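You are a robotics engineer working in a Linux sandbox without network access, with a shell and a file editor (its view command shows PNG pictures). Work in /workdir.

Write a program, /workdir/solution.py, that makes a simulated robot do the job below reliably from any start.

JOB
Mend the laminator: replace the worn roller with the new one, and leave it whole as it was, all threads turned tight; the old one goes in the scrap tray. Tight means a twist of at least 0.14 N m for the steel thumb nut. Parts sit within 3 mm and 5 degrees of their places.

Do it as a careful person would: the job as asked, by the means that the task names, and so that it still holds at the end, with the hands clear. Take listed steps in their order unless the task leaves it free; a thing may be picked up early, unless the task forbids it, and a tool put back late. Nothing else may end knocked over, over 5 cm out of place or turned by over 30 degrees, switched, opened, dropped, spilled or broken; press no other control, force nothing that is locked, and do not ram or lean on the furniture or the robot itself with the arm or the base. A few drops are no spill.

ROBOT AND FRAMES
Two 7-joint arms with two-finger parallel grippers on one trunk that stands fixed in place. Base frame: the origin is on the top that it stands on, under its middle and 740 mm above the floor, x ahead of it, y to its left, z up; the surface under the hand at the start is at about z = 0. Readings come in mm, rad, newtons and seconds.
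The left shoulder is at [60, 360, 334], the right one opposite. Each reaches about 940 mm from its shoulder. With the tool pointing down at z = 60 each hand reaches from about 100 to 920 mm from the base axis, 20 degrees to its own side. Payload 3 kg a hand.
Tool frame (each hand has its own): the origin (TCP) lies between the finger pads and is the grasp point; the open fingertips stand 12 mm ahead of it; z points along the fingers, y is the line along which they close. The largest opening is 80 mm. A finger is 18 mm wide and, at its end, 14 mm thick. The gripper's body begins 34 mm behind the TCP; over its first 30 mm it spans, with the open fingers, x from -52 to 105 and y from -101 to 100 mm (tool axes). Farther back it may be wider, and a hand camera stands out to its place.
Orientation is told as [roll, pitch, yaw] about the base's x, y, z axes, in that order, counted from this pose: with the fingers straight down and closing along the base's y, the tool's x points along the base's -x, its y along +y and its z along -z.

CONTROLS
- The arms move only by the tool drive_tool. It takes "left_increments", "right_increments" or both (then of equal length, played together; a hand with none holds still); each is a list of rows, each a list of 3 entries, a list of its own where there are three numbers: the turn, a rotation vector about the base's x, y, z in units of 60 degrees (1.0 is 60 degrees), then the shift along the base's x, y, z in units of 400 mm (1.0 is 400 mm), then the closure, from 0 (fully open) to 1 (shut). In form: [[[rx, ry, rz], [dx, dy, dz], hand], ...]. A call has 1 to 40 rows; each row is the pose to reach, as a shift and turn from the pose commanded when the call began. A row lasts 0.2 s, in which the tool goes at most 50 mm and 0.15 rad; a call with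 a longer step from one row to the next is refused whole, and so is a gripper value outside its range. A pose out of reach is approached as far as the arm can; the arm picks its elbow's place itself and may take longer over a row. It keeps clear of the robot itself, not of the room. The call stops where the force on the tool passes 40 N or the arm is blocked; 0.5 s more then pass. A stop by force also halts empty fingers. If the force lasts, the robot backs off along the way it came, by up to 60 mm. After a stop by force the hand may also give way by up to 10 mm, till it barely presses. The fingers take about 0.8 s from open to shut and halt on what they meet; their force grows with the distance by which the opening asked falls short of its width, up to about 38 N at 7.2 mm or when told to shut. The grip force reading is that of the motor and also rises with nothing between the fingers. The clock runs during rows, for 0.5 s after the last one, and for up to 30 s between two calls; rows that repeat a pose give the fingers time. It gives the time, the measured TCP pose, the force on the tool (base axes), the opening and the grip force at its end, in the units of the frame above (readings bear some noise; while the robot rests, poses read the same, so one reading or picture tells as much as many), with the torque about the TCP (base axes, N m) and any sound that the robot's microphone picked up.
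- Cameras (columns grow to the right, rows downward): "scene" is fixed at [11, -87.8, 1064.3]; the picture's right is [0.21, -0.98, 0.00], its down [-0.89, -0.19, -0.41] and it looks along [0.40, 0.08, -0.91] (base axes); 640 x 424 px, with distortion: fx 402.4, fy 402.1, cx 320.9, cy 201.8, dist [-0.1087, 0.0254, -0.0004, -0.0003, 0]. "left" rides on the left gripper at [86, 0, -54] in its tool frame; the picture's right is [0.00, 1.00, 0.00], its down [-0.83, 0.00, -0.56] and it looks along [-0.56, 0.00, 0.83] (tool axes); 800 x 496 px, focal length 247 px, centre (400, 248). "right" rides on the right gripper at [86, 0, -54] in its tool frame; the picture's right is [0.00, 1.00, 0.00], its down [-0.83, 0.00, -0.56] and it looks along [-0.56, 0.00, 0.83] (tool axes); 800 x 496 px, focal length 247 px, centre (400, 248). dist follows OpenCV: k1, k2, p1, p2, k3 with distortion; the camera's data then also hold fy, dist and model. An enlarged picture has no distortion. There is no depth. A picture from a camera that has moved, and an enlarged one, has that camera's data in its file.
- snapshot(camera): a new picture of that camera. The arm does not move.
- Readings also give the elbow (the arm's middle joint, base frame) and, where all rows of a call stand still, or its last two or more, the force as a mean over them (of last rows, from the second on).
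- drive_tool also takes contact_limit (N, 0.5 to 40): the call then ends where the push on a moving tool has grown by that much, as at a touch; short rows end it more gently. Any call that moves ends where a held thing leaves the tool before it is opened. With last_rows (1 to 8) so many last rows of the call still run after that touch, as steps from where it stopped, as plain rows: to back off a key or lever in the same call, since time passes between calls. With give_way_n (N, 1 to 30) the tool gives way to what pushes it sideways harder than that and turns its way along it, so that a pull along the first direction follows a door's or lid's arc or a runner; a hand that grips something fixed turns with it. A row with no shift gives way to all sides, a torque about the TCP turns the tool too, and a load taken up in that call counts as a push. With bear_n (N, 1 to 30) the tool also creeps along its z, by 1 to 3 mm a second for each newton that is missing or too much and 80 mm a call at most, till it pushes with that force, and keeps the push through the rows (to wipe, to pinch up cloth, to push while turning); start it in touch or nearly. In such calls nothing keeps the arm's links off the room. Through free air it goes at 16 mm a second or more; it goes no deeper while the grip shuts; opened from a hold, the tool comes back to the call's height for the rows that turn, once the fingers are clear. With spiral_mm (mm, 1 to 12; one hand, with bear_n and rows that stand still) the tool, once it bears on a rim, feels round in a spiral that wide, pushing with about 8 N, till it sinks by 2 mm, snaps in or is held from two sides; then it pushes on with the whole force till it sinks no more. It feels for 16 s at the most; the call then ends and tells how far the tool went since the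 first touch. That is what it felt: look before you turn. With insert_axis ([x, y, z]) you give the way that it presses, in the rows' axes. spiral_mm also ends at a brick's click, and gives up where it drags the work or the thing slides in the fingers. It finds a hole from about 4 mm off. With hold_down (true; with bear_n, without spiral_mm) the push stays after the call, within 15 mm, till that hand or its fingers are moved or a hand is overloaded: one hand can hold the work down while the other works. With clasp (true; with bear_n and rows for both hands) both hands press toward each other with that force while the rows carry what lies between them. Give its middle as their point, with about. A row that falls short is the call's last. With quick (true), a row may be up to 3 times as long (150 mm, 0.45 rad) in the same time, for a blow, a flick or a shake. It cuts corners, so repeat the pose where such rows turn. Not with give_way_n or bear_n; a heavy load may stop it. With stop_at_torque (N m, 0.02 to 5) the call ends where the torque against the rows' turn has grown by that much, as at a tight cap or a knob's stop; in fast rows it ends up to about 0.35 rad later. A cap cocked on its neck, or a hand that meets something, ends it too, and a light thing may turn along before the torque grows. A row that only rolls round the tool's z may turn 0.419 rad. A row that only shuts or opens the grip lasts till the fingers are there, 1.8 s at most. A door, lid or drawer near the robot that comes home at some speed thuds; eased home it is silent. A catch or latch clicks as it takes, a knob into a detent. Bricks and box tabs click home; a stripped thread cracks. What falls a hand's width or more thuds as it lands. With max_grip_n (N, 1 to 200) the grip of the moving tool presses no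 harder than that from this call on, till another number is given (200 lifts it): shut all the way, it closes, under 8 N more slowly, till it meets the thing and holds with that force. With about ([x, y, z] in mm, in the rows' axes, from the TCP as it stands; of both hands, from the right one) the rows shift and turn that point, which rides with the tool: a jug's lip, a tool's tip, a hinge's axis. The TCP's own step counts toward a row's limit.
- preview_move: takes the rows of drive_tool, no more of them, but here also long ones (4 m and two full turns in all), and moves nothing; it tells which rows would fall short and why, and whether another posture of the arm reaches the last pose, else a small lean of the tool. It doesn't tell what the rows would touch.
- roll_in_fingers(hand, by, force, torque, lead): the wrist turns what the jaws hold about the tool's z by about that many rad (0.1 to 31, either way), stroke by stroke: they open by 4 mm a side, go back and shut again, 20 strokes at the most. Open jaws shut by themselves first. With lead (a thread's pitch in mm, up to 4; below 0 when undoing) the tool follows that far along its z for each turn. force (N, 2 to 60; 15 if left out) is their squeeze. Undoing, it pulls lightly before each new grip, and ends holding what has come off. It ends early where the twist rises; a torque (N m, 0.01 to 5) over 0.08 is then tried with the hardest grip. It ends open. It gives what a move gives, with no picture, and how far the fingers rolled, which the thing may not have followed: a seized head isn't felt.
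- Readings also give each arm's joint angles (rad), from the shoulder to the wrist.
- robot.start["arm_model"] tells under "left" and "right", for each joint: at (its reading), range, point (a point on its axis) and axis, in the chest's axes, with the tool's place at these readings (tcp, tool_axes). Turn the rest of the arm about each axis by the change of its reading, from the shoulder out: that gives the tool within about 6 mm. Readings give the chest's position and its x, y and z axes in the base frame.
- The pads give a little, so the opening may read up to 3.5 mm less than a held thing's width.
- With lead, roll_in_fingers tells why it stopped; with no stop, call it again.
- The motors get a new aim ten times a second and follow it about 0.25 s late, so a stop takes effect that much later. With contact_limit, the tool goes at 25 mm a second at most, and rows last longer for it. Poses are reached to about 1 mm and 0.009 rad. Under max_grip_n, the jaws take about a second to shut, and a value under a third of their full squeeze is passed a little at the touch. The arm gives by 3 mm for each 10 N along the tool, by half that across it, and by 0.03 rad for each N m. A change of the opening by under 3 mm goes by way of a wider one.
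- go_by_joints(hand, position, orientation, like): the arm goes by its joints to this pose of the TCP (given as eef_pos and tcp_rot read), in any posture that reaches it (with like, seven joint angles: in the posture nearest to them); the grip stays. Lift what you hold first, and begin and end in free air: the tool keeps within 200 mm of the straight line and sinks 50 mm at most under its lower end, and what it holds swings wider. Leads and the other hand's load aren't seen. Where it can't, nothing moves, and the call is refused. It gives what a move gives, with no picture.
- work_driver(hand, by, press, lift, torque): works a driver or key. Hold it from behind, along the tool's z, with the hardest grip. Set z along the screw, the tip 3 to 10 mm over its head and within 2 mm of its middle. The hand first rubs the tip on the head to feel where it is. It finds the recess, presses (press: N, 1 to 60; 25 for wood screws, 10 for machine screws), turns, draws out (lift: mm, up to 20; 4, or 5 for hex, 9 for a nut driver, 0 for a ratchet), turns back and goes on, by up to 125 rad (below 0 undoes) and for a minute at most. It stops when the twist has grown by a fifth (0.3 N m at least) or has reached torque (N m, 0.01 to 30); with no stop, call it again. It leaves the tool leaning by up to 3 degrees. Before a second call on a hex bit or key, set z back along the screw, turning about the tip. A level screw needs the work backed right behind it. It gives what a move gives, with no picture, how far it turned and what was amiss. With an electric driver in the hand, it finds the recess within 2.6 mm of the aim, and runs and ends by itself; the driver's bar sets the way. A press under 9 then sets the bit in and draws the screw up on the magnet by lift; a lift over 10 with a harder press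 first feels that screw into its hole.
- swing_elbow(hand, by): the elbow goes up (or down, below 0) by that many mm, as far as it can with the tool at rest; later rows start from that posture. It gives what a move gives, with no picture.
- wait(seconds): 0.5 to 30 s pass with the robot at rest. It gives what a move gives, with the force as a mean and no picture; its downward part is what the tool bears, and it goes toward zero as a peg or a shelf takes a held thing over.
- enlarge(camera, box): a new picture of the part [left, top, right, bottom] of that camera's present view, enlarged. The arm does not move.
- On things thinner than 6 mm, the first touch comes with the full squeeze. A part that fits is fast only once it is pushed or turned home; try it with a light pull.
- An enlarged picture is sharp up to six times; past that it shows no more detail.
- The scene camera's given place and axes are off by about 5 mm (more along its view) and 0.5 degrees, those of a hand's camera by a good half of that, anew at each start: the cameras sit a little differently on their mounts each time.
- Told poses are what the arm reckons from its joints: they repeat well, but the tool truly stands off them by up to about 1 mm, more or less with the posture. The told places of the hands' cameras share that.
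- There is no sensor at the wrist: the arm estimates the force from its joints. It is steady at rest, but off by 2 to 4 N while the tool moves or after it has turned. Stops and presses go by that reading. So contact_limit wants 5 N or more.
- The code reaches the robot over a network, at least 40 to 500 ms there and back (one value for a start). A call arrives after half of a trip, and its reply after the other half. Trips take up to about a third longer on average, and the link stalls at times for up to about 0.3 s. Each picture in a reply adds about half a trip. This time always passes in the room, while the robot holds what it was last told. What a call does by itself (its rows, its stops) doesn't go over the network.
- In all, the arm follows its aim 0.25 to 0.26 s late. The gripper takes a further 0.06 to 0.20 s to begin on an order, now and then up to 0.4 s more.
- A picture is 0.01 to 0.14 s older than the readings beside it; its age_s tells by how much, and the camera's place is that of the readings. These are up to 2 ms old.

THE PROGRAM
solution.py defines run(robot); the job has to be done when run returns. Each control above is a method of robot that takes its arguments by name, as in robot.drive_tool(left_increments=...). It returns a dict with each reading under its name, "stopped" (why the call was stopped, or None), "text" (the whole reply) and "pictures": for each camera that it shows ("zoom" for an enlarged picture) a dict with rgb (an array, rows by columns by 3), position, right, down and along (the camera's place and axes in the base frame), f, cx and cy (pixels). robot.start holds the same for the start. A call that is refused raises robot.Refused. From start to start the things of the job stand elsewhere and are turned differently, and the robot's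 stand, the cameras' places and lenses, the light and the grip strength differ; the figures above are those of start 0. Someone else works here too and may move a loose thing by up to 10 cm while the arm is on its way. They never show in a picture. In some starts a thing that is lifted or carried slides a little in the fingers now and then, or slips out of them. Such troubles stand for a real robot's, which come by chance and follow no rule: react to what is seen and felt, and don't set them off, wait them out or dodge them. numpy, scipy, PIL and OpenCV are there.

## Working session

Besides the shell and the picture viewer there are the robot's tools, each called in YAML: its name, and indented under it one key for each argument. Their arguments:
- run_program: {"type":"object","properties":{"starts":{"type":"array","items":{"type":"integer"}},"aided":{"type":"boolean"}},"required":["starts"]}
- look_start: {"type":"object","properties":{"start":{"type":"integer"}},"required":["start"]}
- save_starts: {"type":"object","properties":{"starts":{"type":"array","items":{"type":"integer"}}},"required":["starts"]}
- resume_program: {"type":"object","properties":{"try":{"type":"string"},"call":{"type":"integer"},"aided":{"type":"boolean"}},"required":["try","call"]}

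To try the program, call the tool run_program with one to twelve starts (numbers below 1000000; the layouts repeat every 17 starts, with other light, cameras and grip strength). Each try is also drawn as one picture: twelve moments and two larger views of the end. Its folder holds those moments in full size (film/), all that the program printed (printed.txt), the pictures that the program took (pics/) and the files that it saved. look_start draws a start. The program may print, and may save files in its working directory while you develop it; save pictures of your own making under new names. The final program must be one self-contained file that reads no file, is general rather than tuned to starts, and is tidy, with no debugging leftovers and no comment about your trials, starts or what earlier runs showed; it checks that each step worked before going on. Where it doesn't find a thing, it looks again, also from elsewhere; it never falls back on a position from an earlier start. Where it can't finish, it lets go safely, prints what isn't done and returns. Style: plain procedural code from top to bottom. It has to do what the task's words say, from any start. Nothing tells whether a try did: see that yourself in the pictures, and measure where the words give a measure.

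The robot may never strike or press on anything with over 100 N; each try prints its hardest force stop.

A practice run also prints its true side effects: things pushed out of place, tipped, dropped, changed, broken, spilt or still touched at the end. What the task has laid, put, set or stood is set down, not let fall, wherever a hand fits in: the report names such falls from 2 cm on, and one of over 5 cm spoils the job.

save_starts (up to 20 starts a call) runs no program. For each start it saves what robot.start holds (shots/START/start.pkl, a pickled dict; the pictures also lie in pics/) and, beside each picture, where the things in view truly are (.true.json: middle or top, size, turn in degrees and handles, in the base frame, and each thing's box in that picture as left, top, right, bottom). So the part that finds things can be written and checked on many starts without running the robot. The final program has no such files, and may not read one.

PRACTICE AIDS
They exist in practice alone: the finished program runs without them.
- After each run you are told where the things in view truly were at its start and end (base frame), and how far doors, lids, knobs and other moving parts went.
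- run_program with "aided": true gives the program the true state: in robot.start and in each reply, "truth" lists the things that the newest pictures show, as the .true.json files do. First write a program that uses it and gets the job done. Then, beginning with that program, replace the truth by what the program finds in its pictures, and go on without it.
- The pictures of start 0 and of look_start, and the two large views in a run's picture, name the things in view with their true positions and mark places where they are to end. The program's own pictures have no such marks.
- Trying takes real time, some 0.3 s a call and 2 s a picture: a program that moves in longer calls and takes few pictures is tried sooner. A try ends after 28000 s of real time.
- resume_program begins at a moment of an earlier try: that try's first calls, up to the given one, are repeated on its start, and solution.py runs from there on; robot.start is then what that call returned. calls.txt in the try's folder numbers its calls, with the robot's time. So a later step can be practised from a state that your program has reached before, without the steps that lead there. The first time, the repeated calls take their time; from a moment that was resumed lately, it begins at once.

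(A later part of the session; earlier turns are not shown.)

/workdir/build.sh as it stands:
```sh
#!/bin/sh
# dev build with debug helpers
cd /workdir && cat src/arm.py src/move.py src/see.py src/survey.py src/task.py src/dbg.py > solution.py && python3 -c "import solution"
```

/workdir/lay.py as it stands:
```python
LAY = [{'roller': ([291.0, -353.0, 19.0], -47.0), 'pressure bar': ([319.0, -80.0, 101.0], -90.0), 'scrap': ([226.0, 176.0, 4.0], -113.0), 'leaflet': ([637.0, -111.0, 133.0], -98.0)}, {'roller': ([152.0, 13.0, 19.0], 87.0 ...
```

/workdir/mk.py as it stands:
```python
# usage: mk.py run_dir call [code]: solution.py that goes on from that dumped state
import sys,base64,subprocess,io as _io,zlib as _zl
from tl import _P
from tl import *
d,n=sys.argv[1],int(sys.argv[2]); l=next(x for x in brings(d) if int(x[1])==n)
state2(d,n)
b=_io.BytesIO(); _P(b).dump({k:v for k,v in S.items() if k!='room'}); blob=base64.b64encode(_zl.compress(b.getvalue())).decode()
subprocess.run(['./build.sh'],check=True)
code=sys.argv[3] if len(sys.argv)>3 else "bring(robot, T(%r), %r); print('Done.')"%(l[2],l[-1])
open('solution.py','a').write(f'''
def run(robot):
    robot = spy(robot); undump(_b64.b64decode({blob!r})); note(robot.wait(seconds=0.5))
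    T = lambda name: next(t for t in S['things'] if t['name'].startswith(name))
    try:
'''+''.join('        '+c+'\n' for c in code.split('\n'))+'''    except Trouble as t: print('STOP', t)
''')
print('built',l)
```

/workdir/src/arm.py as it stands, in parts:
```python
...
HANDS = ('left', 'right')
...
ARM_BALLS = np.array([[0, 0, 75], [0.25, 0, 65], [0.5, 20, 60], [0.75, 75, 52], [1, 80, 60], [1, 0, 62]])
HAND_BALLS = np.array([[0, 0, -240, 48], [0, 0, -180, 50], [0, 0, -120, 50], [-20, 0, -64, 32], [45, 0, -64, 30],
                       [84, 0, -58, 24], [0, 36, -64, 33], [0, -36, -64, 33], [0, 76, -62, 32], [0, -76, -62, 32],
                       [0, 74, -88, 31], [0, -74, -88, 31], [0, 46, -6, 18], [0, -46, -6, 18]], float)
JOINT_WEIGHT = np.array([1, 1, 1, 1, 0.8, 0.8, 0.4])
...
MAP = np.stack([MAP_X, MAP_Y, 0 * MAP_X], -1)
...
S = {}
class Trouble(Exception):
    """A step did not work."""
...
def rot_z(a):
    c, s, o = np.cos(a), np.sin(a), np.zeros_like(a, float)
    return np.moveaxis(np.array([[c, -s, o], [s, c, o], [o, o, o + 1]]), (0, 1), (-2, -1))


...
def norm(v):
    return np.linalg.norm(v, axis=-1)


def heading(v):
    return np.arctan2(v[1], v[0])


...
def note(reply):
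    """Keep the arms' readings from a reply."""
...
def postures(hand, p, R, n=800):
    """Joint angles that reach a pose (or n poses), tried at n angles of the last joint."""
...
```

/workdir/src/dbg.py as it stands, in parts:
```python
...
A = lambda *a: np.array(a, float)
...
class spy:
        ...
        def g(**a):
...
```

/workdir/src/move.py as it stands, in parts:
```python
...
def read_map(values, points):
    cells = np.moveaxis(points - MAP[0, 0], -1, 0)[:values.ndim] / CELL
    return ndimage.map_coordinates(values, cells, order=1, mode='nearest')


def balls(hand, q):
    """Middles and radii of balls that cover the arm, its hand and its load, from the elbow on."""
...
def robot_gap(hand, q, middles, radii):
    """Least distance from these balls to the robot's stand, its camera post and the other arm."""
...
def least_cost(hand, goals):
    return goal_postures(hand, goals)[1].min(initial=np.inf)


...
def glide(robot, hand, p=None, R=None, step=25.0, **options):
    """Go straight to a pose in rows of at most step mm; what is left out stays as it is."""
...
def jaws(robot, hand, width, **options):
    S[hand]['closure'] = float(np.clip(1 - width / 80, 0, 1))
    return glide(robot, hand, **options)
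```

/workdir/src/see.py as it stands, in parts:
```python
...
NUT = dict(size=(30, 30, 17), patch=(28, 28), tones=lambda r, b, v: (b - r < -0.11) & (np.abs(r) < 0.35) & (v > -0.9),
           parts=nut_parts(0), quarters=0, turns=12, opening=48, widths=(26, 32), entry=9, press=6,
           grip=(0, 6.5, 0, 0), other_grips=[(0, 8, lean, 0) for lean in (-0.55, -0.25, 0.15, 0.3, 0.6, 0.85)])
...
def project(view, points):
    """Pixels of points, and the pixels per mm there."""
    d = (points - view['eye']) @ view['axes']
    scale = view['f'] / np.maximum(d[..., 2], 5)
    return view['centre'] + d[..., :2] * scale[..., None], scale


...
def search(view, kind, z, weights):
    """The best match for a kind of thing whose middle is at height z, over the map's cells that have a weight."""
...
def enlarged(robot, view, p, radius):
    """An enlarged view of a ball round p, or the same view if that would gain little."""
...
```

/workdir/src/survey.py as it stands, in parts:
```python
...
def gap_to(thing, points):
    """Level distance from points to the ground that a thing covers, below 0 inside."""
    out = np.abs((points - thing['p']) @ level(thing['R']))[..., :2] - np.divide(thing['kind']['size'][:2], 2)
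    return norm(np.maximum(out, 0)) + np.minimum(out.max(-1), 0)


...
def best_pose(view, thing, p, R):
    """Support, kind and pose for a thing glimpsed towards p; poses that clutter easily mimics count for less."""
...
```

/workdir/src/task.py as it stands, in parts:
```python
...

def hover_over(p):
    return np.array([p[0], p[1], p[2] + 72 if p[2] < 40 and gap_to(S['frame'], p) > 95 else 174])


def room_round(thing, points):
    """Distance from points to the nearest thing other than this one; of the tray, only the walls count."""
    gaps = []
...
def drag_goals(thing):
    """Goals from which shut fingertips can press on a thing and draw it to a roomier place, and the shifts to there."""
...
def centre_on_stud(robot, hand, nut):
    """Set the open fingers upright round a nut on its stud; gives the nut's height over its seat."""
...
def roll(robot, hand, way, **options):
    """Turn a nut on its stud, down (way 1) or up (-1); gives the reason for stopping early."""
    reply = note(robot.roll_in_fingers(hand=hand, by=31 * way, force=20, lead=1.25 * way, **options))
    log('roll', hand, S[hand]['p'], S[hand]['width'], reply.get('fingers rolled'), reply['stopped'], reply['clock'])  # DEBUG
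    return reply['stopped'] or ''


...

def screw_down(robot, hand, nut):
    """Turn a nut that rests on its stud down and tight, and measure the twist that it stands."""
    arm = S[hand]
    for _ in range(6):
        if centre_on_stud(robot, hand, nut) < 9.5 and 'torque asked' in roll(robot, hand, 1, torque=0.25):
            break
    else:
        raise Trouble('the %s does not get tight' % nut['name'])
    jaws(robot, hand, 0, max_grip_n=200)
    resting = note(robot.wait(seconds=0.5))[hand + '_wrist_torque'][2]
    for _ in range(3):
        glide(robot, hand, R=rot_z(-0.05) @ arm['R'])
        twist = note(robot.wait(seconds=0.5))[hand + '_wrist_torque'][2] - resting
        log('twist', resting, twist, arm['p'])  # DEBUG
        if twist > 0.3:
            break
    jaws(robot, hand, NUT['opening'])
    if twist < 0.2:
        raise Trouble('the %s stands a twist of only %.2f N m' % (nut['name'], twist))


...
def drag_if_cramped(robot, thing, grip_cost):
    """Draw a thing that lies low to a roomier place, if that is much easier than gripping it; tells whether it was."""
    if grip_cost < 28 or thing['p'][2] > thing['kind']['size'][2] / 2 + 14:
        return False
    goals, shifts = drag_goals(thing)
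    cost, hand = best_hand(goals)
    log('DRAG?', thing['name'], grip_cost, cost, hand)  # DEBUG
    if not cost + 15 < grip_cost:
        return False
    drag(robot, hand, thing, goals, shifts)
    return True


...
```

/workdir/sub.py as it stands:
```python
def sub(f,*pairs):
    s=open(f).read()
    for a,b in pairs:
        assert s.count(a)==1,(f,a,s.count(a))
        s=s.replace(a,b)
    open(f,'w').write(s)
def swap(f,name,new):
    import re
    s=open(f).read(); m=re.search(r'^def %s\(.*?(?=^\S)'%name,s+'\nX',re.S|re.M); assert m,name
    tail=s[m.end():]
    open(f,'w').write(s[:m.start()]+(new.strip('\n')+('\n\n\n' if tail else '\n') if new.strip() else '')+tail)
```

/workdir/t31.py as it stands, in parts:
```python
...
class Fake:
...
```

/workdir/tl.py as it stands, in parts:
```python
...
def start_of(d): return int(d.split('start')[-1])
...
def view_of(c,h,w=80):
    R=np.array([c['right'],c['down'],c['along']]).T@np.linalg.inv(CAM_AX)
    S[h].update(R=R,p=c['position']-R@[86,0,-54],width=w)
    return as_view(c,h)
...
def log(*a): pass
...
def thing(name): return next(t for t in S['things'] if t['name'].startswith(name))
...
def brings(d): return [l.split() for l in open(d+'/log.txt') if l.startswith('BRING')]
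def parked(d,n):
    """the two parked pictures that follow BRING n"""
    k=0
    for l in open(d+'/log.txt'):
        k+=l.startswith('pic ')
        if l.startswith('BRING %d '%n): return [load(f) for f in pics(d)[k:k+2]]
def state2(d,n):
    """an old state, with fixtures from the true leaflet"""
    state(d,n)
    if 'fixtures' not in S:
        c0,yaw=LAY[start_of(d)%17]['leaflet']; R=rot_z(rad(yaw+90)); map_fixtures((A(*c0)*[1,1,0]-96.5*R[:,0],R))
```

```bash
cd /workdir; grep -v "^pic\|^glimpse\|^hop" $(ls -d runs/03* | tail -1)/log.txt | cut -c1-330
```

```text
level worn roller support 0.92 None [149.01 123.43  23.  ] 86.5 |T worn r [150, 123, 23] y86.0 t0 z[4.0, 42.0]
level bar support 0.87 None [ 172.57 -167.23    7.  ] 97.3 |T pressu [174, -167, 7] y-83.0 t0 z[0.0, 14.0]
TEST bar [ 172.57 -167.23    7.  ] 4.5765703825559445 left |T roller [267, -177, 98] y-89.0 t9 z[67.0, 129.0]; pressu [174, -167, 7] y-83.0 t0 z[0.0, 14.0]; steel  [390, 165, 9] y101.0 t0 z[0.0, 17.0]; steel  [504, 224, 9] y-45.0 t0 z[0.0, 17.0]; worn r [150, 123, 23] y86.0 t0 z[4.0, 42.0]; scrap [159, 122, 4] y-91.0 tNone zNone
level bar support 0.88 None [ 173.82 -164.84    7.  ] 97.2 |T pressu [174, -167, 7] y-83.0 t0 z[0.0, 14.0]
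glide left [ 168.07 -164.85  174.  ] -> [ 167.9 -163.8  174.7] F [ 1.1 -1.5  1.7] w 1.3 [0.97 0.23 0.35 2.22 0.23 0.77 1.15] {} None [] 962.3
glide left [ 168.07 -164.85   41.86] -> [ 168.3 -165.3   41.8] F [-0.9  1.5 -0.4] w 1.3 [1.01 0.54 0.3  2.2  0.17 0.49 1.13] {'contact_limit': 10} None [] 968.3
glide left [ 168.07 -164.85   19.86] -> [ 168.2 -165.4   27.9] F [-1.3 -0.5 -0.8] w 1.3 [1.01 0.58 0.3  2.18 0.17 0.48 1.12] {'contact_limit': 6} stopped in row 10 (left hand): the force on the tool changed by as much as was asked; the commanded pose now lies on the row's line, as far along as the tool got [] 970.9
glide left [ 168.2 -165.4   25.4] -> [ 168.2 -165.6   27.8] F [-1.8 -0.6  4.2] w 1.3 [1.01 0.58 0.3  2.18 0.17 0.48 1.12] {} None [] 971.7
glide left [  88.2 -165.6   27.8] -> [ 145.  -165.4   27.8] F [2.3 3.2 5.6] w 1.3 [1.04 0.57 0.31 2.21 0.18 0.46 1.15] {'contact_limit': 20} stopped in row 4 (left hand): the force on the tool passed its limit at 40 N (the readings are from after the stop); the commanded pose is now the measured one [] 973.5
glide left [ 145.  -165.4  174. ] -> [ 144.8 -165.3  173.6] F [-0.7  1.4 -0.5] w 1.3 [0.99 0.23 0.37 2.24 0.24 0.76 1.17] {} None [] 976.2
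glide left None -> [ 144.9 -165.3  173.4] F [-0.74  1.52 -0.33] w 79.6 [0.99 0.23 0.37 2.24 0.24 0.76 1.17] {} None [] 977.9
AFTER [ 150.75 -165.39    7.  ] |T roller [268, -176, 91] y-89.0 t12 z[56.0, 127.0]; pressu [156, -169, 7] y-84.0 t0 z[0.0, 14.0]; steel  [390, 165, 9] y101.0 t0 z[0.0, 17.0]; steel  [504, 224, 9] y-45.0 t0 z[0.0, 17.0]; worn r [150, 123, 23] y86.0 t0 z[4.0, 42.0]; scrap [159, 122, 4] y-91.0 tNone zNone; scrap  [159, 122, 18] y-
level first nut support 0.95 0 [389.42 166.06   8.5 ] 90.1 |T steel  [390, 165, 9] y101.0 t0 z[0.0, 17.0]; steel  [504, 224, 9] y-45.0 t0 z[0.0, 17.0]
TEST first nut [389.42 166.06   8.5 ] 1.1386758835515973 right |T roller [268, -176, 91] y-89.0 t12 z[56.0, 127.0]; pressu [156, -169, 7] y-84.0 t0 z[0.0, 14.0]; steel  [390, 165, 9] y101.0 t0 z[0.0, 17.0]; steel  [504, 224, 9] y-45.0 t0 z[0.0, 17.0]; worn r [150, 123, 23] y86.0 t0 z[4.0, 42.0]; scrap [159, 122, 4] y-91.0 tNone 
level first nut support 0.93 0 [389.9  165.54   8.5 ] 90.1 |T steel  [390, 165, 9] y101.0 t0 z[0.0, 17.0]; steel  [504, 224, 9] y-45.0 t0 z[0.0, 17.0]
glide right [389.9  165.54 101.  ] -> [389.3 165.9 100. ] F [2.  4.1 2.5] w 1.4 [ 1.03  0.54 -0.02  1.95  0.02  0.65 -0.05] {} None [] 1000.1
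glide right [389.9  165.54  43.  ] -> [390.2 165.5  43.3] F [ 0.5 -0.4  0.1] w 1.4 [ 1.02  0.66 -0.01  1.92  0.02  0.56 -0.05] {'contact_limit': 10} None [] 1003.0
glide right [389.9  165.54  21.  ] -> [389.8 165.3  29.1] F [0.2 0.3 2. ] w 1.4 [ 1.02  0.69 -0.01  1.91  0.02  0.54 -0.04] {'contact_limit': 6} stopped in row 10 (right hand): the force on the tool changed by as much as was asked; the commanded pose now lies on the row's line, as far along as the tool got [] 1005.8
glide right [389.8 165.3  26.6] -> [390.  165.4  29.1] F [-0.6 -1.4  6. ] w 1.4 [ 1.02  0.69 -0.01  1.91  0.02  0.53 -0.04] {} None [] 1006.6
glide right [350.61 172.35  29.1 ] -> [350.1 172.   29.2] F [-0.1 -1.4  4.8] w 1.4 [ 1.08  0.66 -0.01  1.97  0.01  0.5   0.02] {'contact_limit': 20} None [] 1008.9
glide right [350.1 172.  101.2] -> [350.6 172.   98.1] F [ 0.   1.1 -2.4] w 1.4 [1.07 0.51 0.   2.   0.   0.62 0.03] {} None [] 1010.5
glide right None -> [350.6 172.2  98. ] F [ 0.24  1.19 -2.44] w 79.9 [1.07 0.51 0.   2.   0.   0.62 0.03] {} None [] 1011.9
AFTER [350.1 172.    8.5] |T roller [268, -176, 91] y-89.0 t12 z[56.0, 127.0]; pressu [156, -169, 7] y-84.0 t0 z[0.0, 14.0]; steel  [359, 172, 9] y101.0 t0 z[0.0, 17.0]; steel  [504, 224, 9] y-45.0 t0 z[0.0, 17.0]; worn r [150, 123, 23] y86.0 t0 z[4.0, 42.0]; scrap [159, 122, 4] y-91.0 tNone zNone; scrap  [159, 122, 18] y-91.0 t
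level worn roller support 0.92 None [149.21 123.28  23.  ] 86.4 |T worn r [150, 123, 23] y86.0 t0 z[4.0, 42.0]
TEST worn roller [149.21 123.28  23.  ] 13.560226420882639 right |T roller [268, -176, 91] y-89.0 t12 z[56.0, 127.0]; pressu [156, -169, 7] y-84.0 t0 z[0.0, 14.0]; steel  [359, 172, 9] y101.0 t0 z[0.0, 17.0]; steel  [504, 224, 9] y-45.0 t0 z[0.0, 17.0]; worn r [150, 123, 23] y86.0 t0 z[4.0, 42.0]; scrap [159, 122, 4] y-91.0 tNon
level worn roller support 0.83 None [150.   123.73  23.  ] 86.1 |T worn r [150, 123, 23] y86.0 t0 z[4.0, 42.0]
glide right [148.14 122.65 174.  ] -> [148.8 122.5 174. ] F [-2.2 -2.4 -1.4] w 1.4 [1.01 0.26 0.27 2.15 0.3  1.13 0.58] {} None [] 1032.6
glide right [148.14 122.65  70.85] -> [148.4 122.8  70.9] F [1.3 1.4 1.9] w 1.1 [1.07 0.48 0.22 2.15 0.3  0.92 0.53] {'contact_limit': 10} None [] 1037.4
glide right [148.14 122.65  48.85] -> [147.7 123.2  55. ] F [-1.2 -0.8 -2.6] w 1.1 [1.07 0.52 0.22 2.13 0.29 0.9  0.53] {'contact_limit': 6} stopped in row 11 (right hand): the force on the tool changed by as much as was asked; the commanded pose now lies on the row's line, as far along as the tool got [] 1040.3
glide right [147.7 123.2  52.5] -> [147.7 123.3  54.8] F [-1.9 -2.4  2.3] w 1.1 [1.07 0.52 0.22 2.13 0.29 0.9  0.53] {} None [] 1041.1
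glide right [173.41  92.66  54.8 ] -> [173.9  93.4  54.8] F [-1.6  3.9  7.1] w 0.7 [1.02 0.47 0.2  2.21 0.29 0.88 0.47] {'contact_limit': 20} None [] 1043.4
glide right [173.9  93.4 174. ] -> [173.9  92.3 171.3] F [-0.2  0.1 -0.2] w 1.1 [0.99 0.22 0.23 2.21 0.29 1.13 0.52] {} None [] 1045.6
glide right None -> [174.   92.3 171.1] F [-0.32  0.09 -0.09] w 79.9 [0.99 0.22 0.23 2.21 0.29 1.13 0.52] {} None [] 1047.1
AFTER [175.76  94.48  23.  ] |T roller [268, -176, 91] y-89.0 t12 z[56.0, 127.0]; pressu [156, -169, 7] y-84.0 t0 z[0.0, 14.0]; steel  [359, 172, 9] y101.0 t0 z[0.0, 17.0]; steel  [504, 224, 9] y-45.0 t0 z[0.0, 17.0]; worn r [175, 95, 23] y86.0 t0 z[4.0, 42.0]; scrap [184, 94, 4] y-91.0 tNone zNone; scrap  [184, 94, 18] y-91.0 t
```

```bash
cd /workdir; ls runs/031_start4/film; python3 mk.py runs/028_start4 289 "t = T('bar'); find(robot, t); S['blocked'] = []
goals, shifts = drag_goals(t); cost, hand = best_hand(goals); arm = S[hand]
k = travel(robot, hand, goals); spot(robot, [look(robot, hand)], t, 130); p, R = goals[k][2] + [1.3, 2.4, 0], goals[k][1]; arm['closure'] = 0.98
move_to(robot, hand, hover_over(p), R); move_to(robot, hand, p + 14 * UP, R, step=10, contact_limit=10); glide(robot, hand, p - 8 * UP, R, step=2, contact_limit=6)
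log('T', truth_now(robot)[:130]); glide(robot, hand, arm['p'] - 2.5 * UP)
for i in range(10):
    r = glide(robot, hand, arm['p'] + shifts[k] / 10, step=4, contact_limit=20); log('T', r['left_wrist_torque'], truth_now(robot)[:130])
    if r['stopped']: look(robot, 'right'); look(robot, 'left'); break"
```

```text
00_946s.png
01_955s.png
02_955s.png
03_978s.png
04_990s.png
05_990s.png
06_1012s.png
07_1012s.png
08_1026s.png
09_1047s.png
10_1047s.png
11_1052s.png
built ['BRING', '289', 'bar', 'seat']
```

resume_program:
  try: "028_start4"
  call: 289
  aided: true

```text
start 4: the program ran to its end; ended at 986 s after 35 calls; force stops 0; side effects: np bar is still touched; picture: runs/032_start4/film.png
truly, at the start (base frame, mm): roller middle [113.0, -184.0, 19.0], turned -59.0 degrees; pressure bar middle [269.0, -180.0, 101.0], turned -90.0 degrees; steel thumb nut middle [269.0, -82.0, 117.0], turned -90.0 degrees; steel thumb nut middle [269.0, -278.0, 117.0], turned -90.0 degrees; worn roller middle [269.0, -180.0, 75.0], turned -90.0 degrees; scrap top [159.0, 122.0, 4.0], turned -91.0 degrees; leaflet middle [479.0, -152.0, 133.0], turned -76.0 degrees
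truly, at the end (base frame, mm): roller middle [268.0, -176.0, 91.0], turned -89.0 degrees; pressure bar middle [97.0, -155.0, 7.0], turned -79.0 degrees; steel thumb nut middle [390.0, 165.0, 9.0], turned 101.0 degrees; steel thumb nut middle [504.0, 224.0, 9.0], turned -45.0 degrees; worn roller middle [150.0, 123.0, 23.0], turned 86.0 degrees; scrap top [159.0, 122.0, 4.0], turned -91.0 degrees; scrap tray middle [159.0, 122.0, 18.0], turned -91.0 degrees; leaflet middle [479.0, -152.0, 133.0], turned -76.0 degrees
```

```bash
cd /workdir; grep -v "^pic\|^glimpse\|^hop" $(ls -d runs/03* | tail -1)/log.txt | cut -c1-230
```

```text
level worn roller support 0.92 None [149.06 123.42  23.  ] 86.5 |T worn r [150, 123, 23] y86.0 t0 z[4.0, 42.0]
level bar support 0.87 None [ 172.47 -167.15    7.  ] 97.3 |T pressu [174, -167, 7] y-83.0 t0 z[0.0, 14.0]
level bar support 0.88 None [ 173.75 -165.23    7.  ] 97.3 |T pressu [174, -167, 7] y-83.0 t0 z[0.0, 14.0]
glide left [ 168.01 -164.76  174.  ] -> [ 167.6 -164.2  174.1] F [-1.   0.   0.9] w 1.3 [0.98 0.24 0.34 2.22 0.24 0.78 1.14] {} None [] 962.0
glide left [ 168.01 -164.76   41.85] -> [ 168.8 -164.9   41.8] F [1.3 0.2 0.8] w 1.3 [1.02 0.54 0.3  2.2  0.18 0.49 1.13] {'contact_limit': 10} None [] 968.0
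glide left [ 168.01 -164.76   19.85] -> [ 167.8 -164.8   27.7] F [-1.5 -1.2  0. ] w 1.3 [1.02 0.58 0.3  2.19 0.18 0.47 1.11] {'contact_limit': 6} stopped in row 10 (left hand): the force on the tool changed by as much as was asked
T |T roller [267, -177, 98] y-89.0 t9 z[67.0, 129.0]; pressu [174, -167, 7] y-83.0 t0 z[0.0, 14.0]; steel  [390, 165, 9] y101.0 t0 z
glide left [ 167.8 -164.8   25.2] -> [ 167.8 -164.9   27.7] F [-2.2 -0.7  4.5] w 1.4 [1.02 0.58 0.3  2.19 0.18 0.47 1.12] {} None [] 971.7
glide left [ 159.92 -163.51   27.7 ] -> [ 162.4 -164.4   27.8] F [2.5 0.  7.4] w 1.1 [1.03 0.57 0.3  2.2  0.18 0.46 1.13] {'contact_limit': 20} None [] 973.0
T [0.17, -0.1, -0.15] |T roller [267, -177, 98] y-89.0 t9 z[67.0, 129.0]; pressu [168, -166, 7] y-84.0 t0 z[0.0, 14.0]; steel  [390, 165, 9] y101.0 t0 z
glide left [ 154.52 -163.01   27.8 ] -> [ 153.9 -163.4   27.7] F [ 2.3 -1.9  5.7] w 1.1 [1.03 0.57 0.3  2.21 0.18 0.45 1.14] {'contact_limit': 20} None [] 974.4
T [0.23, -0.15, 0.0] |T roller [268, -176, 91] y-89.0 t12 z[56.0, 127.0]; pressu [159, -165, 7] y-86.0 t0 z[0.0, 14.0]; steel  [390, 165, 9] y101.0 t0 
glide left [ 146.02 -162.01   27.7 ] -> [ 145.4 -161.5   27.8] F [1.4 0.6 4.9] w 1.1 [1.04 0.56 0.31 2.23 0.18 0.44 1.15] {'contact_limit': 20} None [] 975.9
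T [-0.26, 0.1, 0.02] |T roller [268, -176, 91] y-89.0 t12 z[56.0, 127.0]; pressu [150, -164, 7] y-87.0 t0 z[0.0, 14.0]; steel  [390, 165, 9] y101.0 t0 
glide left [ 137.52 -160.11   27.8 ] -> [ 138.1 -160.4   27.7] F [2.2 1.3 6.2] w 1.1 [1.05 0.56 0.31 2.24 0.19 0.43 1.16] {'contact_limit': 20} None [] 977.4
T [-0.08, -0.19, -0.09] |T roller [268, -176, 91] y-89.0 t12 z[56.0, 127.0]; pressu [143, -162, 7] y-88.0 t0 z[0.0, 14.0]; steel  [390, 165, 9] y101.0 t0 
glide left [ 130.22 -159.01   27.7 ] -> [ 130.  -158.3   27.7] F [ 2.1 -2.   6.3] w 1.3 [1.06 0.55 0.32 2.25 0.19 0.42 1.17] {'contact_limit': 20} None [] 978.9
T [0.35, -0.28, -0.19] |T roller [268, -176, 91] y-89.0 t12 z[56.0, 127.0]; pressu [135, -160, 7] y-86.0 t0 z[0.0, 14.0]; steel  [390, 165, 9] y101.0 t0 
glide left [ 122.12 -156.91   27.7 ] -> [ 122.4 -157.8   27.8] F [ 2.7 -0.9  6.4] w 1.3 [1.07 0.55 0.32 2.26 0.19 0.41 1.18] {'contact_limit': 20} None [] 980.1
T [-0.09, 0.11, 0.09] |T roller [268, -176, 91] y-89.0 t12 z[56.0, 127.0]; pressu [128, -160, 7] y-84.0 t0 z[0.0, 14.0]; steel  [390, 165, 9] y101.0 t0 
glide left [ 114.52 -156.41   27.8 ] -> [ 114.8 -156.3   27.6] F [ 4.4 -0.2  7. ] w 1.3 [1.08 0.55 0.33 2.27 0.2  0.4  1.19] {'contact_limit': 20} None [] 981.5
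T [0.12, 0.26, -0.02] |T roller [268, -176, 91] y-89.0 t12 z[56.0, 127.0]; pressu [121, -159, 7] y-83.0 t0 z[0.0, 14.0]; steel  [390, 165, 9] y101.0 t0 
glide left [ 106.92 -154.91   27.6 ] -> [ 106.8 -154.4   27.7] F [ 1.6 -0.2  6.3] w 1.1 [1.09 0.54 0.33 2.28 0.2  0.39 1.2 ] {'contact_limit': 20} None [] 982.8
T [0.06, -0.26, 0.12] |T roller [268, -176, 91] y-89.0 t12 z[56.0, 127.0]; pressu [113, -157, 7] y-83.0 t0 z[0.0, 14.0]; steel  [390, 165, 9] y101.0 t0 
glide left [  98.92 -153.01   27.7 ] -> [  98.  -153.1   27.6] F [2.7 0.  5.9] w 1.3 [1.11 0.54 0.34 2.29 0.2  0.38 1.21] {'contact_limit': 20} None [] 984.1
T [0.19, -0.05, -0.18] |T roller [268, -176, 91] y-89.0 t12 z[56.0, 127.0]; pressu [105, -155, 7] y-82.0 t0 z[0.0, 14.0]; steel  [390, 165, 9] y101.0 t0 
glide left [  90.12 -151.71   27.6 ] -> [  89.7 -152.4   27.9] F [-0.6 -1.4  7.9] w 1.1 [1.12 0.54 0.34 2.29 0.21 0.38 1.22] {'contact_limit': 20} None [] 985.4
T [-0.04, -0.19, 0.07] |T roller [268, -176, 91] y-89.0 t12 z[56.0, 127.0]; pressu [97, -155, 7] y-79.0 t0 z[0.0, 14.0]; steel  [390, 165, 9] y101.0 t0 z
```

```bash
cd /workdir; cat > e4.py <<'E'
from sub import sub, swap
sub('src/arm.py',("""HAND_BALLS = np.array([[0, 0, -240, 48], [0, 0, -180, 50], [0, 0, -120, 50], [-20, 0, -64, 32], [45, 0, -64, 30],
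                       [84, 0, -58, 24], [0, 36, -64, 33], [0, -36, -64, 33], [0, 76, -62, 32], [0, -76, -62, 32],
                       [0, 74, -88, 31], [0, -74, -88, 31], [0, 46, -6, 18], [0, -46, -6, 18]], float)""",
"""HAND_BALLS = np.array([[0, 0, -240, 48], [0, 0, -180, 50], [0, 0, -120, 50], [-20, 0, -64, 32], [-42, 0, -52, 12],
                       [45, 0, -64, 30], [84, 0, -58, 24], [0, 36, -64, 33], [0, -36, -64, 33], [0, 76, -62, 32],
                       [0, -76, -62, 32], [0, 74, -88, 31], [0, -74, -88, 31], [0, 46, -6, 18], [0, -46, -6, 18]], float)"""))
sub('src/task.py',
("""    if grip_cost < 28 or thing['p'][2] > thing['kind']['size'][2] / 2 + 14:""",
"""    if grip_cost < 28 or thing['p'][2] > thing['kind']['size'][2] / 2 + 14 or gap_to(S['tray'], thing['p']) < 0:"""),
("Draw a thing that lies low to","Draw a thing on the bench to"))
swap('src/task.py','screw_down','''
def twist_stood(robot, hand):
    """Grip a nut hard and turn it on in small steps; gives the twist that it stands then."""
    jaws(robot, hand, 0, max_grip_n=200)
    resting = note(robot.wait(seconds=0.5))[hand + '_wrist_torque'][2]
    for _ in range(6):
        glide(robot, hand, R=rot_z(-0.05) @ S[hand]['R'])
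        twist = note(robot.wait(seconds=0.5))[hand + '_wrist_torque'][2] - resting
        log('twist', resting, twist, S[hand]['p'])  # DEBUG
        if twist > 0.3:
            break
    jaws(robot, hand, NUT['opening'])
    return twist


def screw_down(robot, hand, nut):
    """Turn a nut that rests on its stud down, till it is tight."""
    for _ in range(7):
        if (centre_on_stud(robot, hand, nut) < 9.5 and 'torque asked' in roll(robot, hand, 1, torque=0.25)
                and twist_stood(robot, hand) > 0.25):
            return
    raise Trouble('the %s does not get tight' % nut['name'])
''')
E
python3 e4.py; ./build.sh; cat > t44.py <<'E'
from tl import *
d=sys.argv[1]; l=brings(d)[-1]; state2(d,int(l[1])); S['blocked']=[]; t=thing(l[2])
print(t['p'], S['fixtures'][-1]['p'], LAY[start_of(d)%17])
goals,used=drag_goals(t)
for hv,ax,tcp,c in goals[:6]:
    out=[]
    for h in HANDS:
        q=postures(h,hv,ax,400); q=q[q[:,3]<2.89]
        if len(q):
            m,r=balls(h,q); g=read_map(S['room'],m)-r; rg=robot_gap(h,q,m,r); i=np.minimum(g.min(1),rg).argmax()
            out.append('%s n%d room %.0f(b%d) robot %.0f cost %.0f'%(h[0],len(q),g[i].min(),g[i].argmin()-6,rg[i],least_cost(h,[(hv,ax,tcp,c)])))
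    print('dir %.0f lean %.2f'%(np.degrees(heading(ax[:,0])),np.arcsin(ax[2,0])),hv,'c %.0f'%c,*out)
E
python3 t44.py runs/028_start10; python3 t44.py runs/028_start5
```

```text
[465.01 -48.65   8.5 ] [ 602.32 -255.96  112.5 ] {'roller': ([295.0, -401.0, 19.0], -83.0), 'pressure bar': ([319.0, -130.0, 101.0], -90.0), 'scrap': ([403.0, 151.0, 4.0], -90.0), 'leaflet': ([588.0, -259.0, 133.0], -78.0)}
dir -90 lean 0.75 [465.   -47.06 103.92] c 13 l n115 room -5(b14) robot 177 cost inf r n44 room -5(b14) robot 125 cost inf
dir -60 lean 0.50 [466.09 -50.51 103.85] c inf l n131 room 14(b14) robot 59 cost inf r n53 room 14(b14) robot 193 cost inf
dir 150 lean -0.50 [466.87 -49.72 103.85] c inf l n148 room 15(b6) robot 202 cost inf r n53 room 15(b6) robot 120 cost inf
[ 410.97 -235.2     8.5 ] [ 571.61 -132.02  112.5 ] {'roller': ([324.0, -496.0, 19.0], 79.0), 'pressure bar': ([319.0, -130.0, 101.0], -90.0), 'scrap': ([228.0, 185.0, 4.0], -123.0), 'leaflet': ([557.0, -131.0, 133.0], -94.0)}
dir -165 lean 0.50 [ 408.9  -235.75  174.  ] c 17 l n30 room 69(b13) robot 80 cost 20 r n70 room 69(b13) robot 160 cost 19
dir 165 lean 0.50 [ 408.9  -234.64  174.  ] c 18 l n31 room 67(b4) robot 68 cost 24 r n69 room 67(b4) robot 126 cost 24
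dir -150 lean 0.25 [ 406.   -238.08  174.  ] c inf l n33 room 59(b13) robot 69 cost inf r n65 room 59(b13) robot 140 cost inf
```

```bash
cd /workdir; cat > e5.py <<'E'
from sub import sub, swap
swap('src/task.py','hover_over','''
def hover_over(p):
    """The place from which the tool goes straight down to p: low over open bench, high near tall things."""
    low = p[2] < 40 and read_map(S['room'], np.array([[p[0], p[1], 60]]))[0] > 115
    return np.array([p[0], p[1], p[2] + 72 if low else 174])
''')
E
python3 e5.py; python3 t44.py runs/028_start10; cat t31.py | head -40; grep -v "^pic\|^hop\|^glide" runs/028_start7/log.txt | grep -m1 -A30 "CHAOS.*second" | cut -c1-170
```

```text
[465.01 -48.65   8.5 ] [ 602.32 -255.96  112.5 ] {'roller': ([295.0, -401.0, 19.0], -83.0), 'pressure bar': ([319.0, -130.0, 101.0], -90.0), 'scrap': ([403.0, 151.0, 4.0], -90.0), 'leaflet': ([588.0, -259.0, 133.0], -78.0)}
dir -90 lean 0.75 [465.   -47.06 174.  ] c 13 l n97 room 10(b14) robot 146 cost 18 r n46 room 10(b14) robot 133 cost 14
dir -60 lean 0.50 [466.09 -50.51 174.  ] c inf l n81 room 23(b14) robot 172 cost inf r n53 room 23(b14) robot 121 cost inf
dir 150 lean -0.50 [466.87 -49.72 174.  ] c inf l n116 room 45(b13) robot 167 cost inf r n53 room 45(b13) robot 153 cost inf
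from tl import *
import nutset, tl
class Fake:
    def __init__(s,cs): s.cs=cs
    def enlarge(s,camera,box):
        c=s.cs[camera]; k=800/(box[2]-box[0])
        M=np.array([[k,0,-k*box[0]],[0,k,-k*box[1]]])
        return dict(pictures=dict(zoom=dict(c,rgb=cv2.warpAffine(c['rgb'],M,(800,496),flags=cv2.INTER_CUBIC),f=c['f']*k,cx=(c['cx']-box[0])*k,cy=(c['cy']-box[1])*k)))
if __name__=='__main__':
  seen=set()
  for d,n,name,fs,nuts in nutset.cases(sorted(glob.glob(sys.argv[1]))):
    state(d,n); t=thing(name)
    if t['seated']: continue
    o=thing('second' if name=='first' else 'first')
    T=[x for x in nuts if norm(x[:3]-o['p'])>15] if o['p'] is not None else nuts
    if not T: continue
    T=T[0]; key=(d,tuple((T[:3]/10).round()))
    if key in seen: continue
    seen.add(key)
    cs={h:load(f) for h,f in zip(HANDS,fs)}; vs=[view_of(cs[h],h) for h in HANDS]
    t['p']=None; t0=time.time()
    G=[(v['hand'],p) for v,p,R in glimpses(vs,t,2000)]
    hit=[i for i,(h,p) in enumerate(G) if norm(towards(vs[HANDS.index(h)],p,T[2])-T[:3])<16]
    print(d[14:],n,T[[0,1,2,4]],'glimpses',len(G),'hits',hit,'%.1fs'%(time.time()-t0))
CHAOS top second nut [328.7 -70.4 189.2] 0.0
TROUBLE CHAOS top second nut |T roller [434, -286, 19] y51.0 t0 z[0.0, 38.0]; pressu [319, -30, 101] y-90.0 t0 z[94.0, 108.0]; steel  [432, 416, 9] y40.0 t0 z[0.0, 17.0];
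BRING 145 second nut bench
glimpse tray left score 0.99 [261.33 277.33  17.5 ] 104.0
glimpse new roller left score 0.97 [ 426.67 -280.     19.  ] 52.0
glimpse first nut left score 0.93 [432.  416.    8.5] 0.0
level second nut support 0.64 1 [336.34 -62.77  15.  ] 6.4 |T steel  [432, 416, 9] y40.0 t0 z[0.0, 17.0]; steel  [319, -98, 123] y28.0 t90 z[106.0, 140.0]
odd second nut support 0.55 1 [327.08 -34.64 -50.49] [-21.7   0. ]
glimpse second nut left score 0.61 [  48.   -498.67    8.5 ] 0.0
level second nut support 0.20 0 [  54.46 -497.94    8.5 ] 89.9 |T steel  [432, 416, 9] y40.0 t0 z[0.0, 17.0]; steel  [319, -98, 123] y28.0 t90 z[106.0, 140.0]
odd second nut support 0.55 1 [  79.68 -443.73   56.78] [159.5   0. ]
glimpse second nut right score 0.57 [349.33 610.67   8.5 ] 0.0
level second nut support 0.11 1 [346.88 605.88  15.  ] 100.7 |T steel  [432, 416, 9] y40.0 t0 z[0.0, 17.0]; steel  [319, -98, 123] y28.0 t90 z[106.0, 140.0]
odd second nut support 0.64 0 [349.37 713.78 -53.85] [-86.5  32.3]
glimpse second nut right score 0.76 [349.33 -42.67 116.5 ] 0.0
level second nut support 0.58 1 [333.72  19.57  15.  ] 2.0 |T steel  [432, 416, 9] y40.0 t0 z[0.0, 17.0]; steel  [319, -98, 123] y28.0 t90 z[106.0, 140.0]
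odd second nut support 0.59 1 [332.16 -18.82  82.52] [-8.8  0. ]
glimpse second nut left score 0.73 [349.33  -2.67 116.5 ] 0.0
level second nut support 0.62 1 [337.62 -74.92  15.  ] 173.7 |T steel  [432, 416, 9] y40.0 t0 z[0.0, 17.0]; steel  [319, -98, 123] y28.0 t90 z[106.0, 140.0]
odd second nut support 0.71 1 [ 327.86 -195.83 -208.17] [-0.9  0. ]
glimpse second nut left score 0.59 [ 386.67 -362.67    8.5 ] 0.0
level second nut support 0.60 1 [ 375.61 -341.99   15.  ] 1.4 |T steel  [432, 416, 9] y40.0 t0 z[0.0, 17.0]; steel  [319, -98, 123] y28.0 t90 z[106.0, 140.0]
odd second nut support 0.61 1 [ 376.64 -389.87  -26.71] [1. 0.]
glimpse second nut right score 0.49 [-56.   106.67   8.5 ] 0.0
level second nut support 0.34 1 [-54.97  89.25  15.  ] -129.2 |T steel  [432, 416, 9] y40.0 t0 z[0.0, 17.0]; steel  [319, -98, 123] y28.0 t90 z[106.0, 140.0]
odd second nut support 0.44 1 [-53.64 116.11   0.87] [ -0.6 -34.5]
glimpse second nut right score 0.55 [378.67 610.67   8.5 ] 0.0
level second nut support 0.10 1 [362.28 605.84  15.  ] 79.6 |T steel  [432, 416, 9] y40.0 t0 z[0.0, 17.0]; steel  [319, -98, 123] y28.0 t90 z[106.0, 140.0]
odd second nut support 0.59 0 [371.69 396.41 145.65] [-87.3  31.7]
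glimpse second nut left score 0.43 [  56.   -474.67    8.5 ] 0.0
level second nut support 0.10 1 [  68.49 -460.89   15.  ] -113.0 |T steel  [432, 416, 9] y40.0 t0 z[0.0, 17.0]; steel  [319, -98, 123] y28.0 t90 z[106.0, 140.0]
```

```bash
cd /workdir; cat > t45.py <<'E'
from tl import *
from t31 import Fake
import tl
d='runs/028_start7'; n=145; state2(d,n); t=thing('second')
cs=dict(zip(HANDS,parked(d,n))); vs=[view_of(cs[h],h) for h in HANDS]
ims=[]
bar=thing('bar')
for h,v in zip(HANDS,vs):
    u=project(v,A(319,-60,110))[0].astype(int); ims.append(cv2.resize(cs[h]['rgb'][u[1]-50:u[1]+50,u[0]-80:u[0]+80,::-1],None,fx=4,fy=4,interpolation=cv2.INTER_CUBIC))
    for z in (116.5,123):
      w=1.0*(gap_to(bar,MAP)<0)
      for i in range(3):
        sc,p,R=search(v,NUT,z,w); w=w*(norm((MAP-p)[...,:2])>24); print(h,z,'%.2f'%sc,p,end=' | ')
      print()
    z=enlarged(Fake(cs),v,A(319,-98,123),45); print(best_pose(z,t,A(319,-98,120),np.eye(3))[::2])
cv2.imwrite('m.png',np.hstack(ims))
E
python3 t45.py
```

```text
left 116.5 0.48 [330.67 -96.   116.5 ] | left 116.5 0.25 [ 309.33 -109.33  116.5 ] | left 116.5 -0.00 [ 320.  -104.   116.5] | 
left 123 0.46 [330.67 -90.67 123.  ] | left 123 0.16 [ 309.33 -109.33  123.  ] | left 123 0.02 [309.33   0.   123.  ] | 
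(np.float64(0.5286956521739131), array([ 307.02, -191.24,   15.  ]))
right 116.5 0.31 [309.33 -90.67 116.5 ] | right 116.5 0.18 [309.33  37.33 116.5 ] | right 116.5 0.09 [ 309.33 -138.67  116.5 ] | 
right 123 0.38 [309.33 -96.   123.  ] | right 123 0.20 [309.33  34.67 123.  ] | right 123 0.12 [ 309.33 -138.67  123.  ] | 
(np.float64(0.6246413502109706), array([313.64, -43.48,  15.  ]))
```

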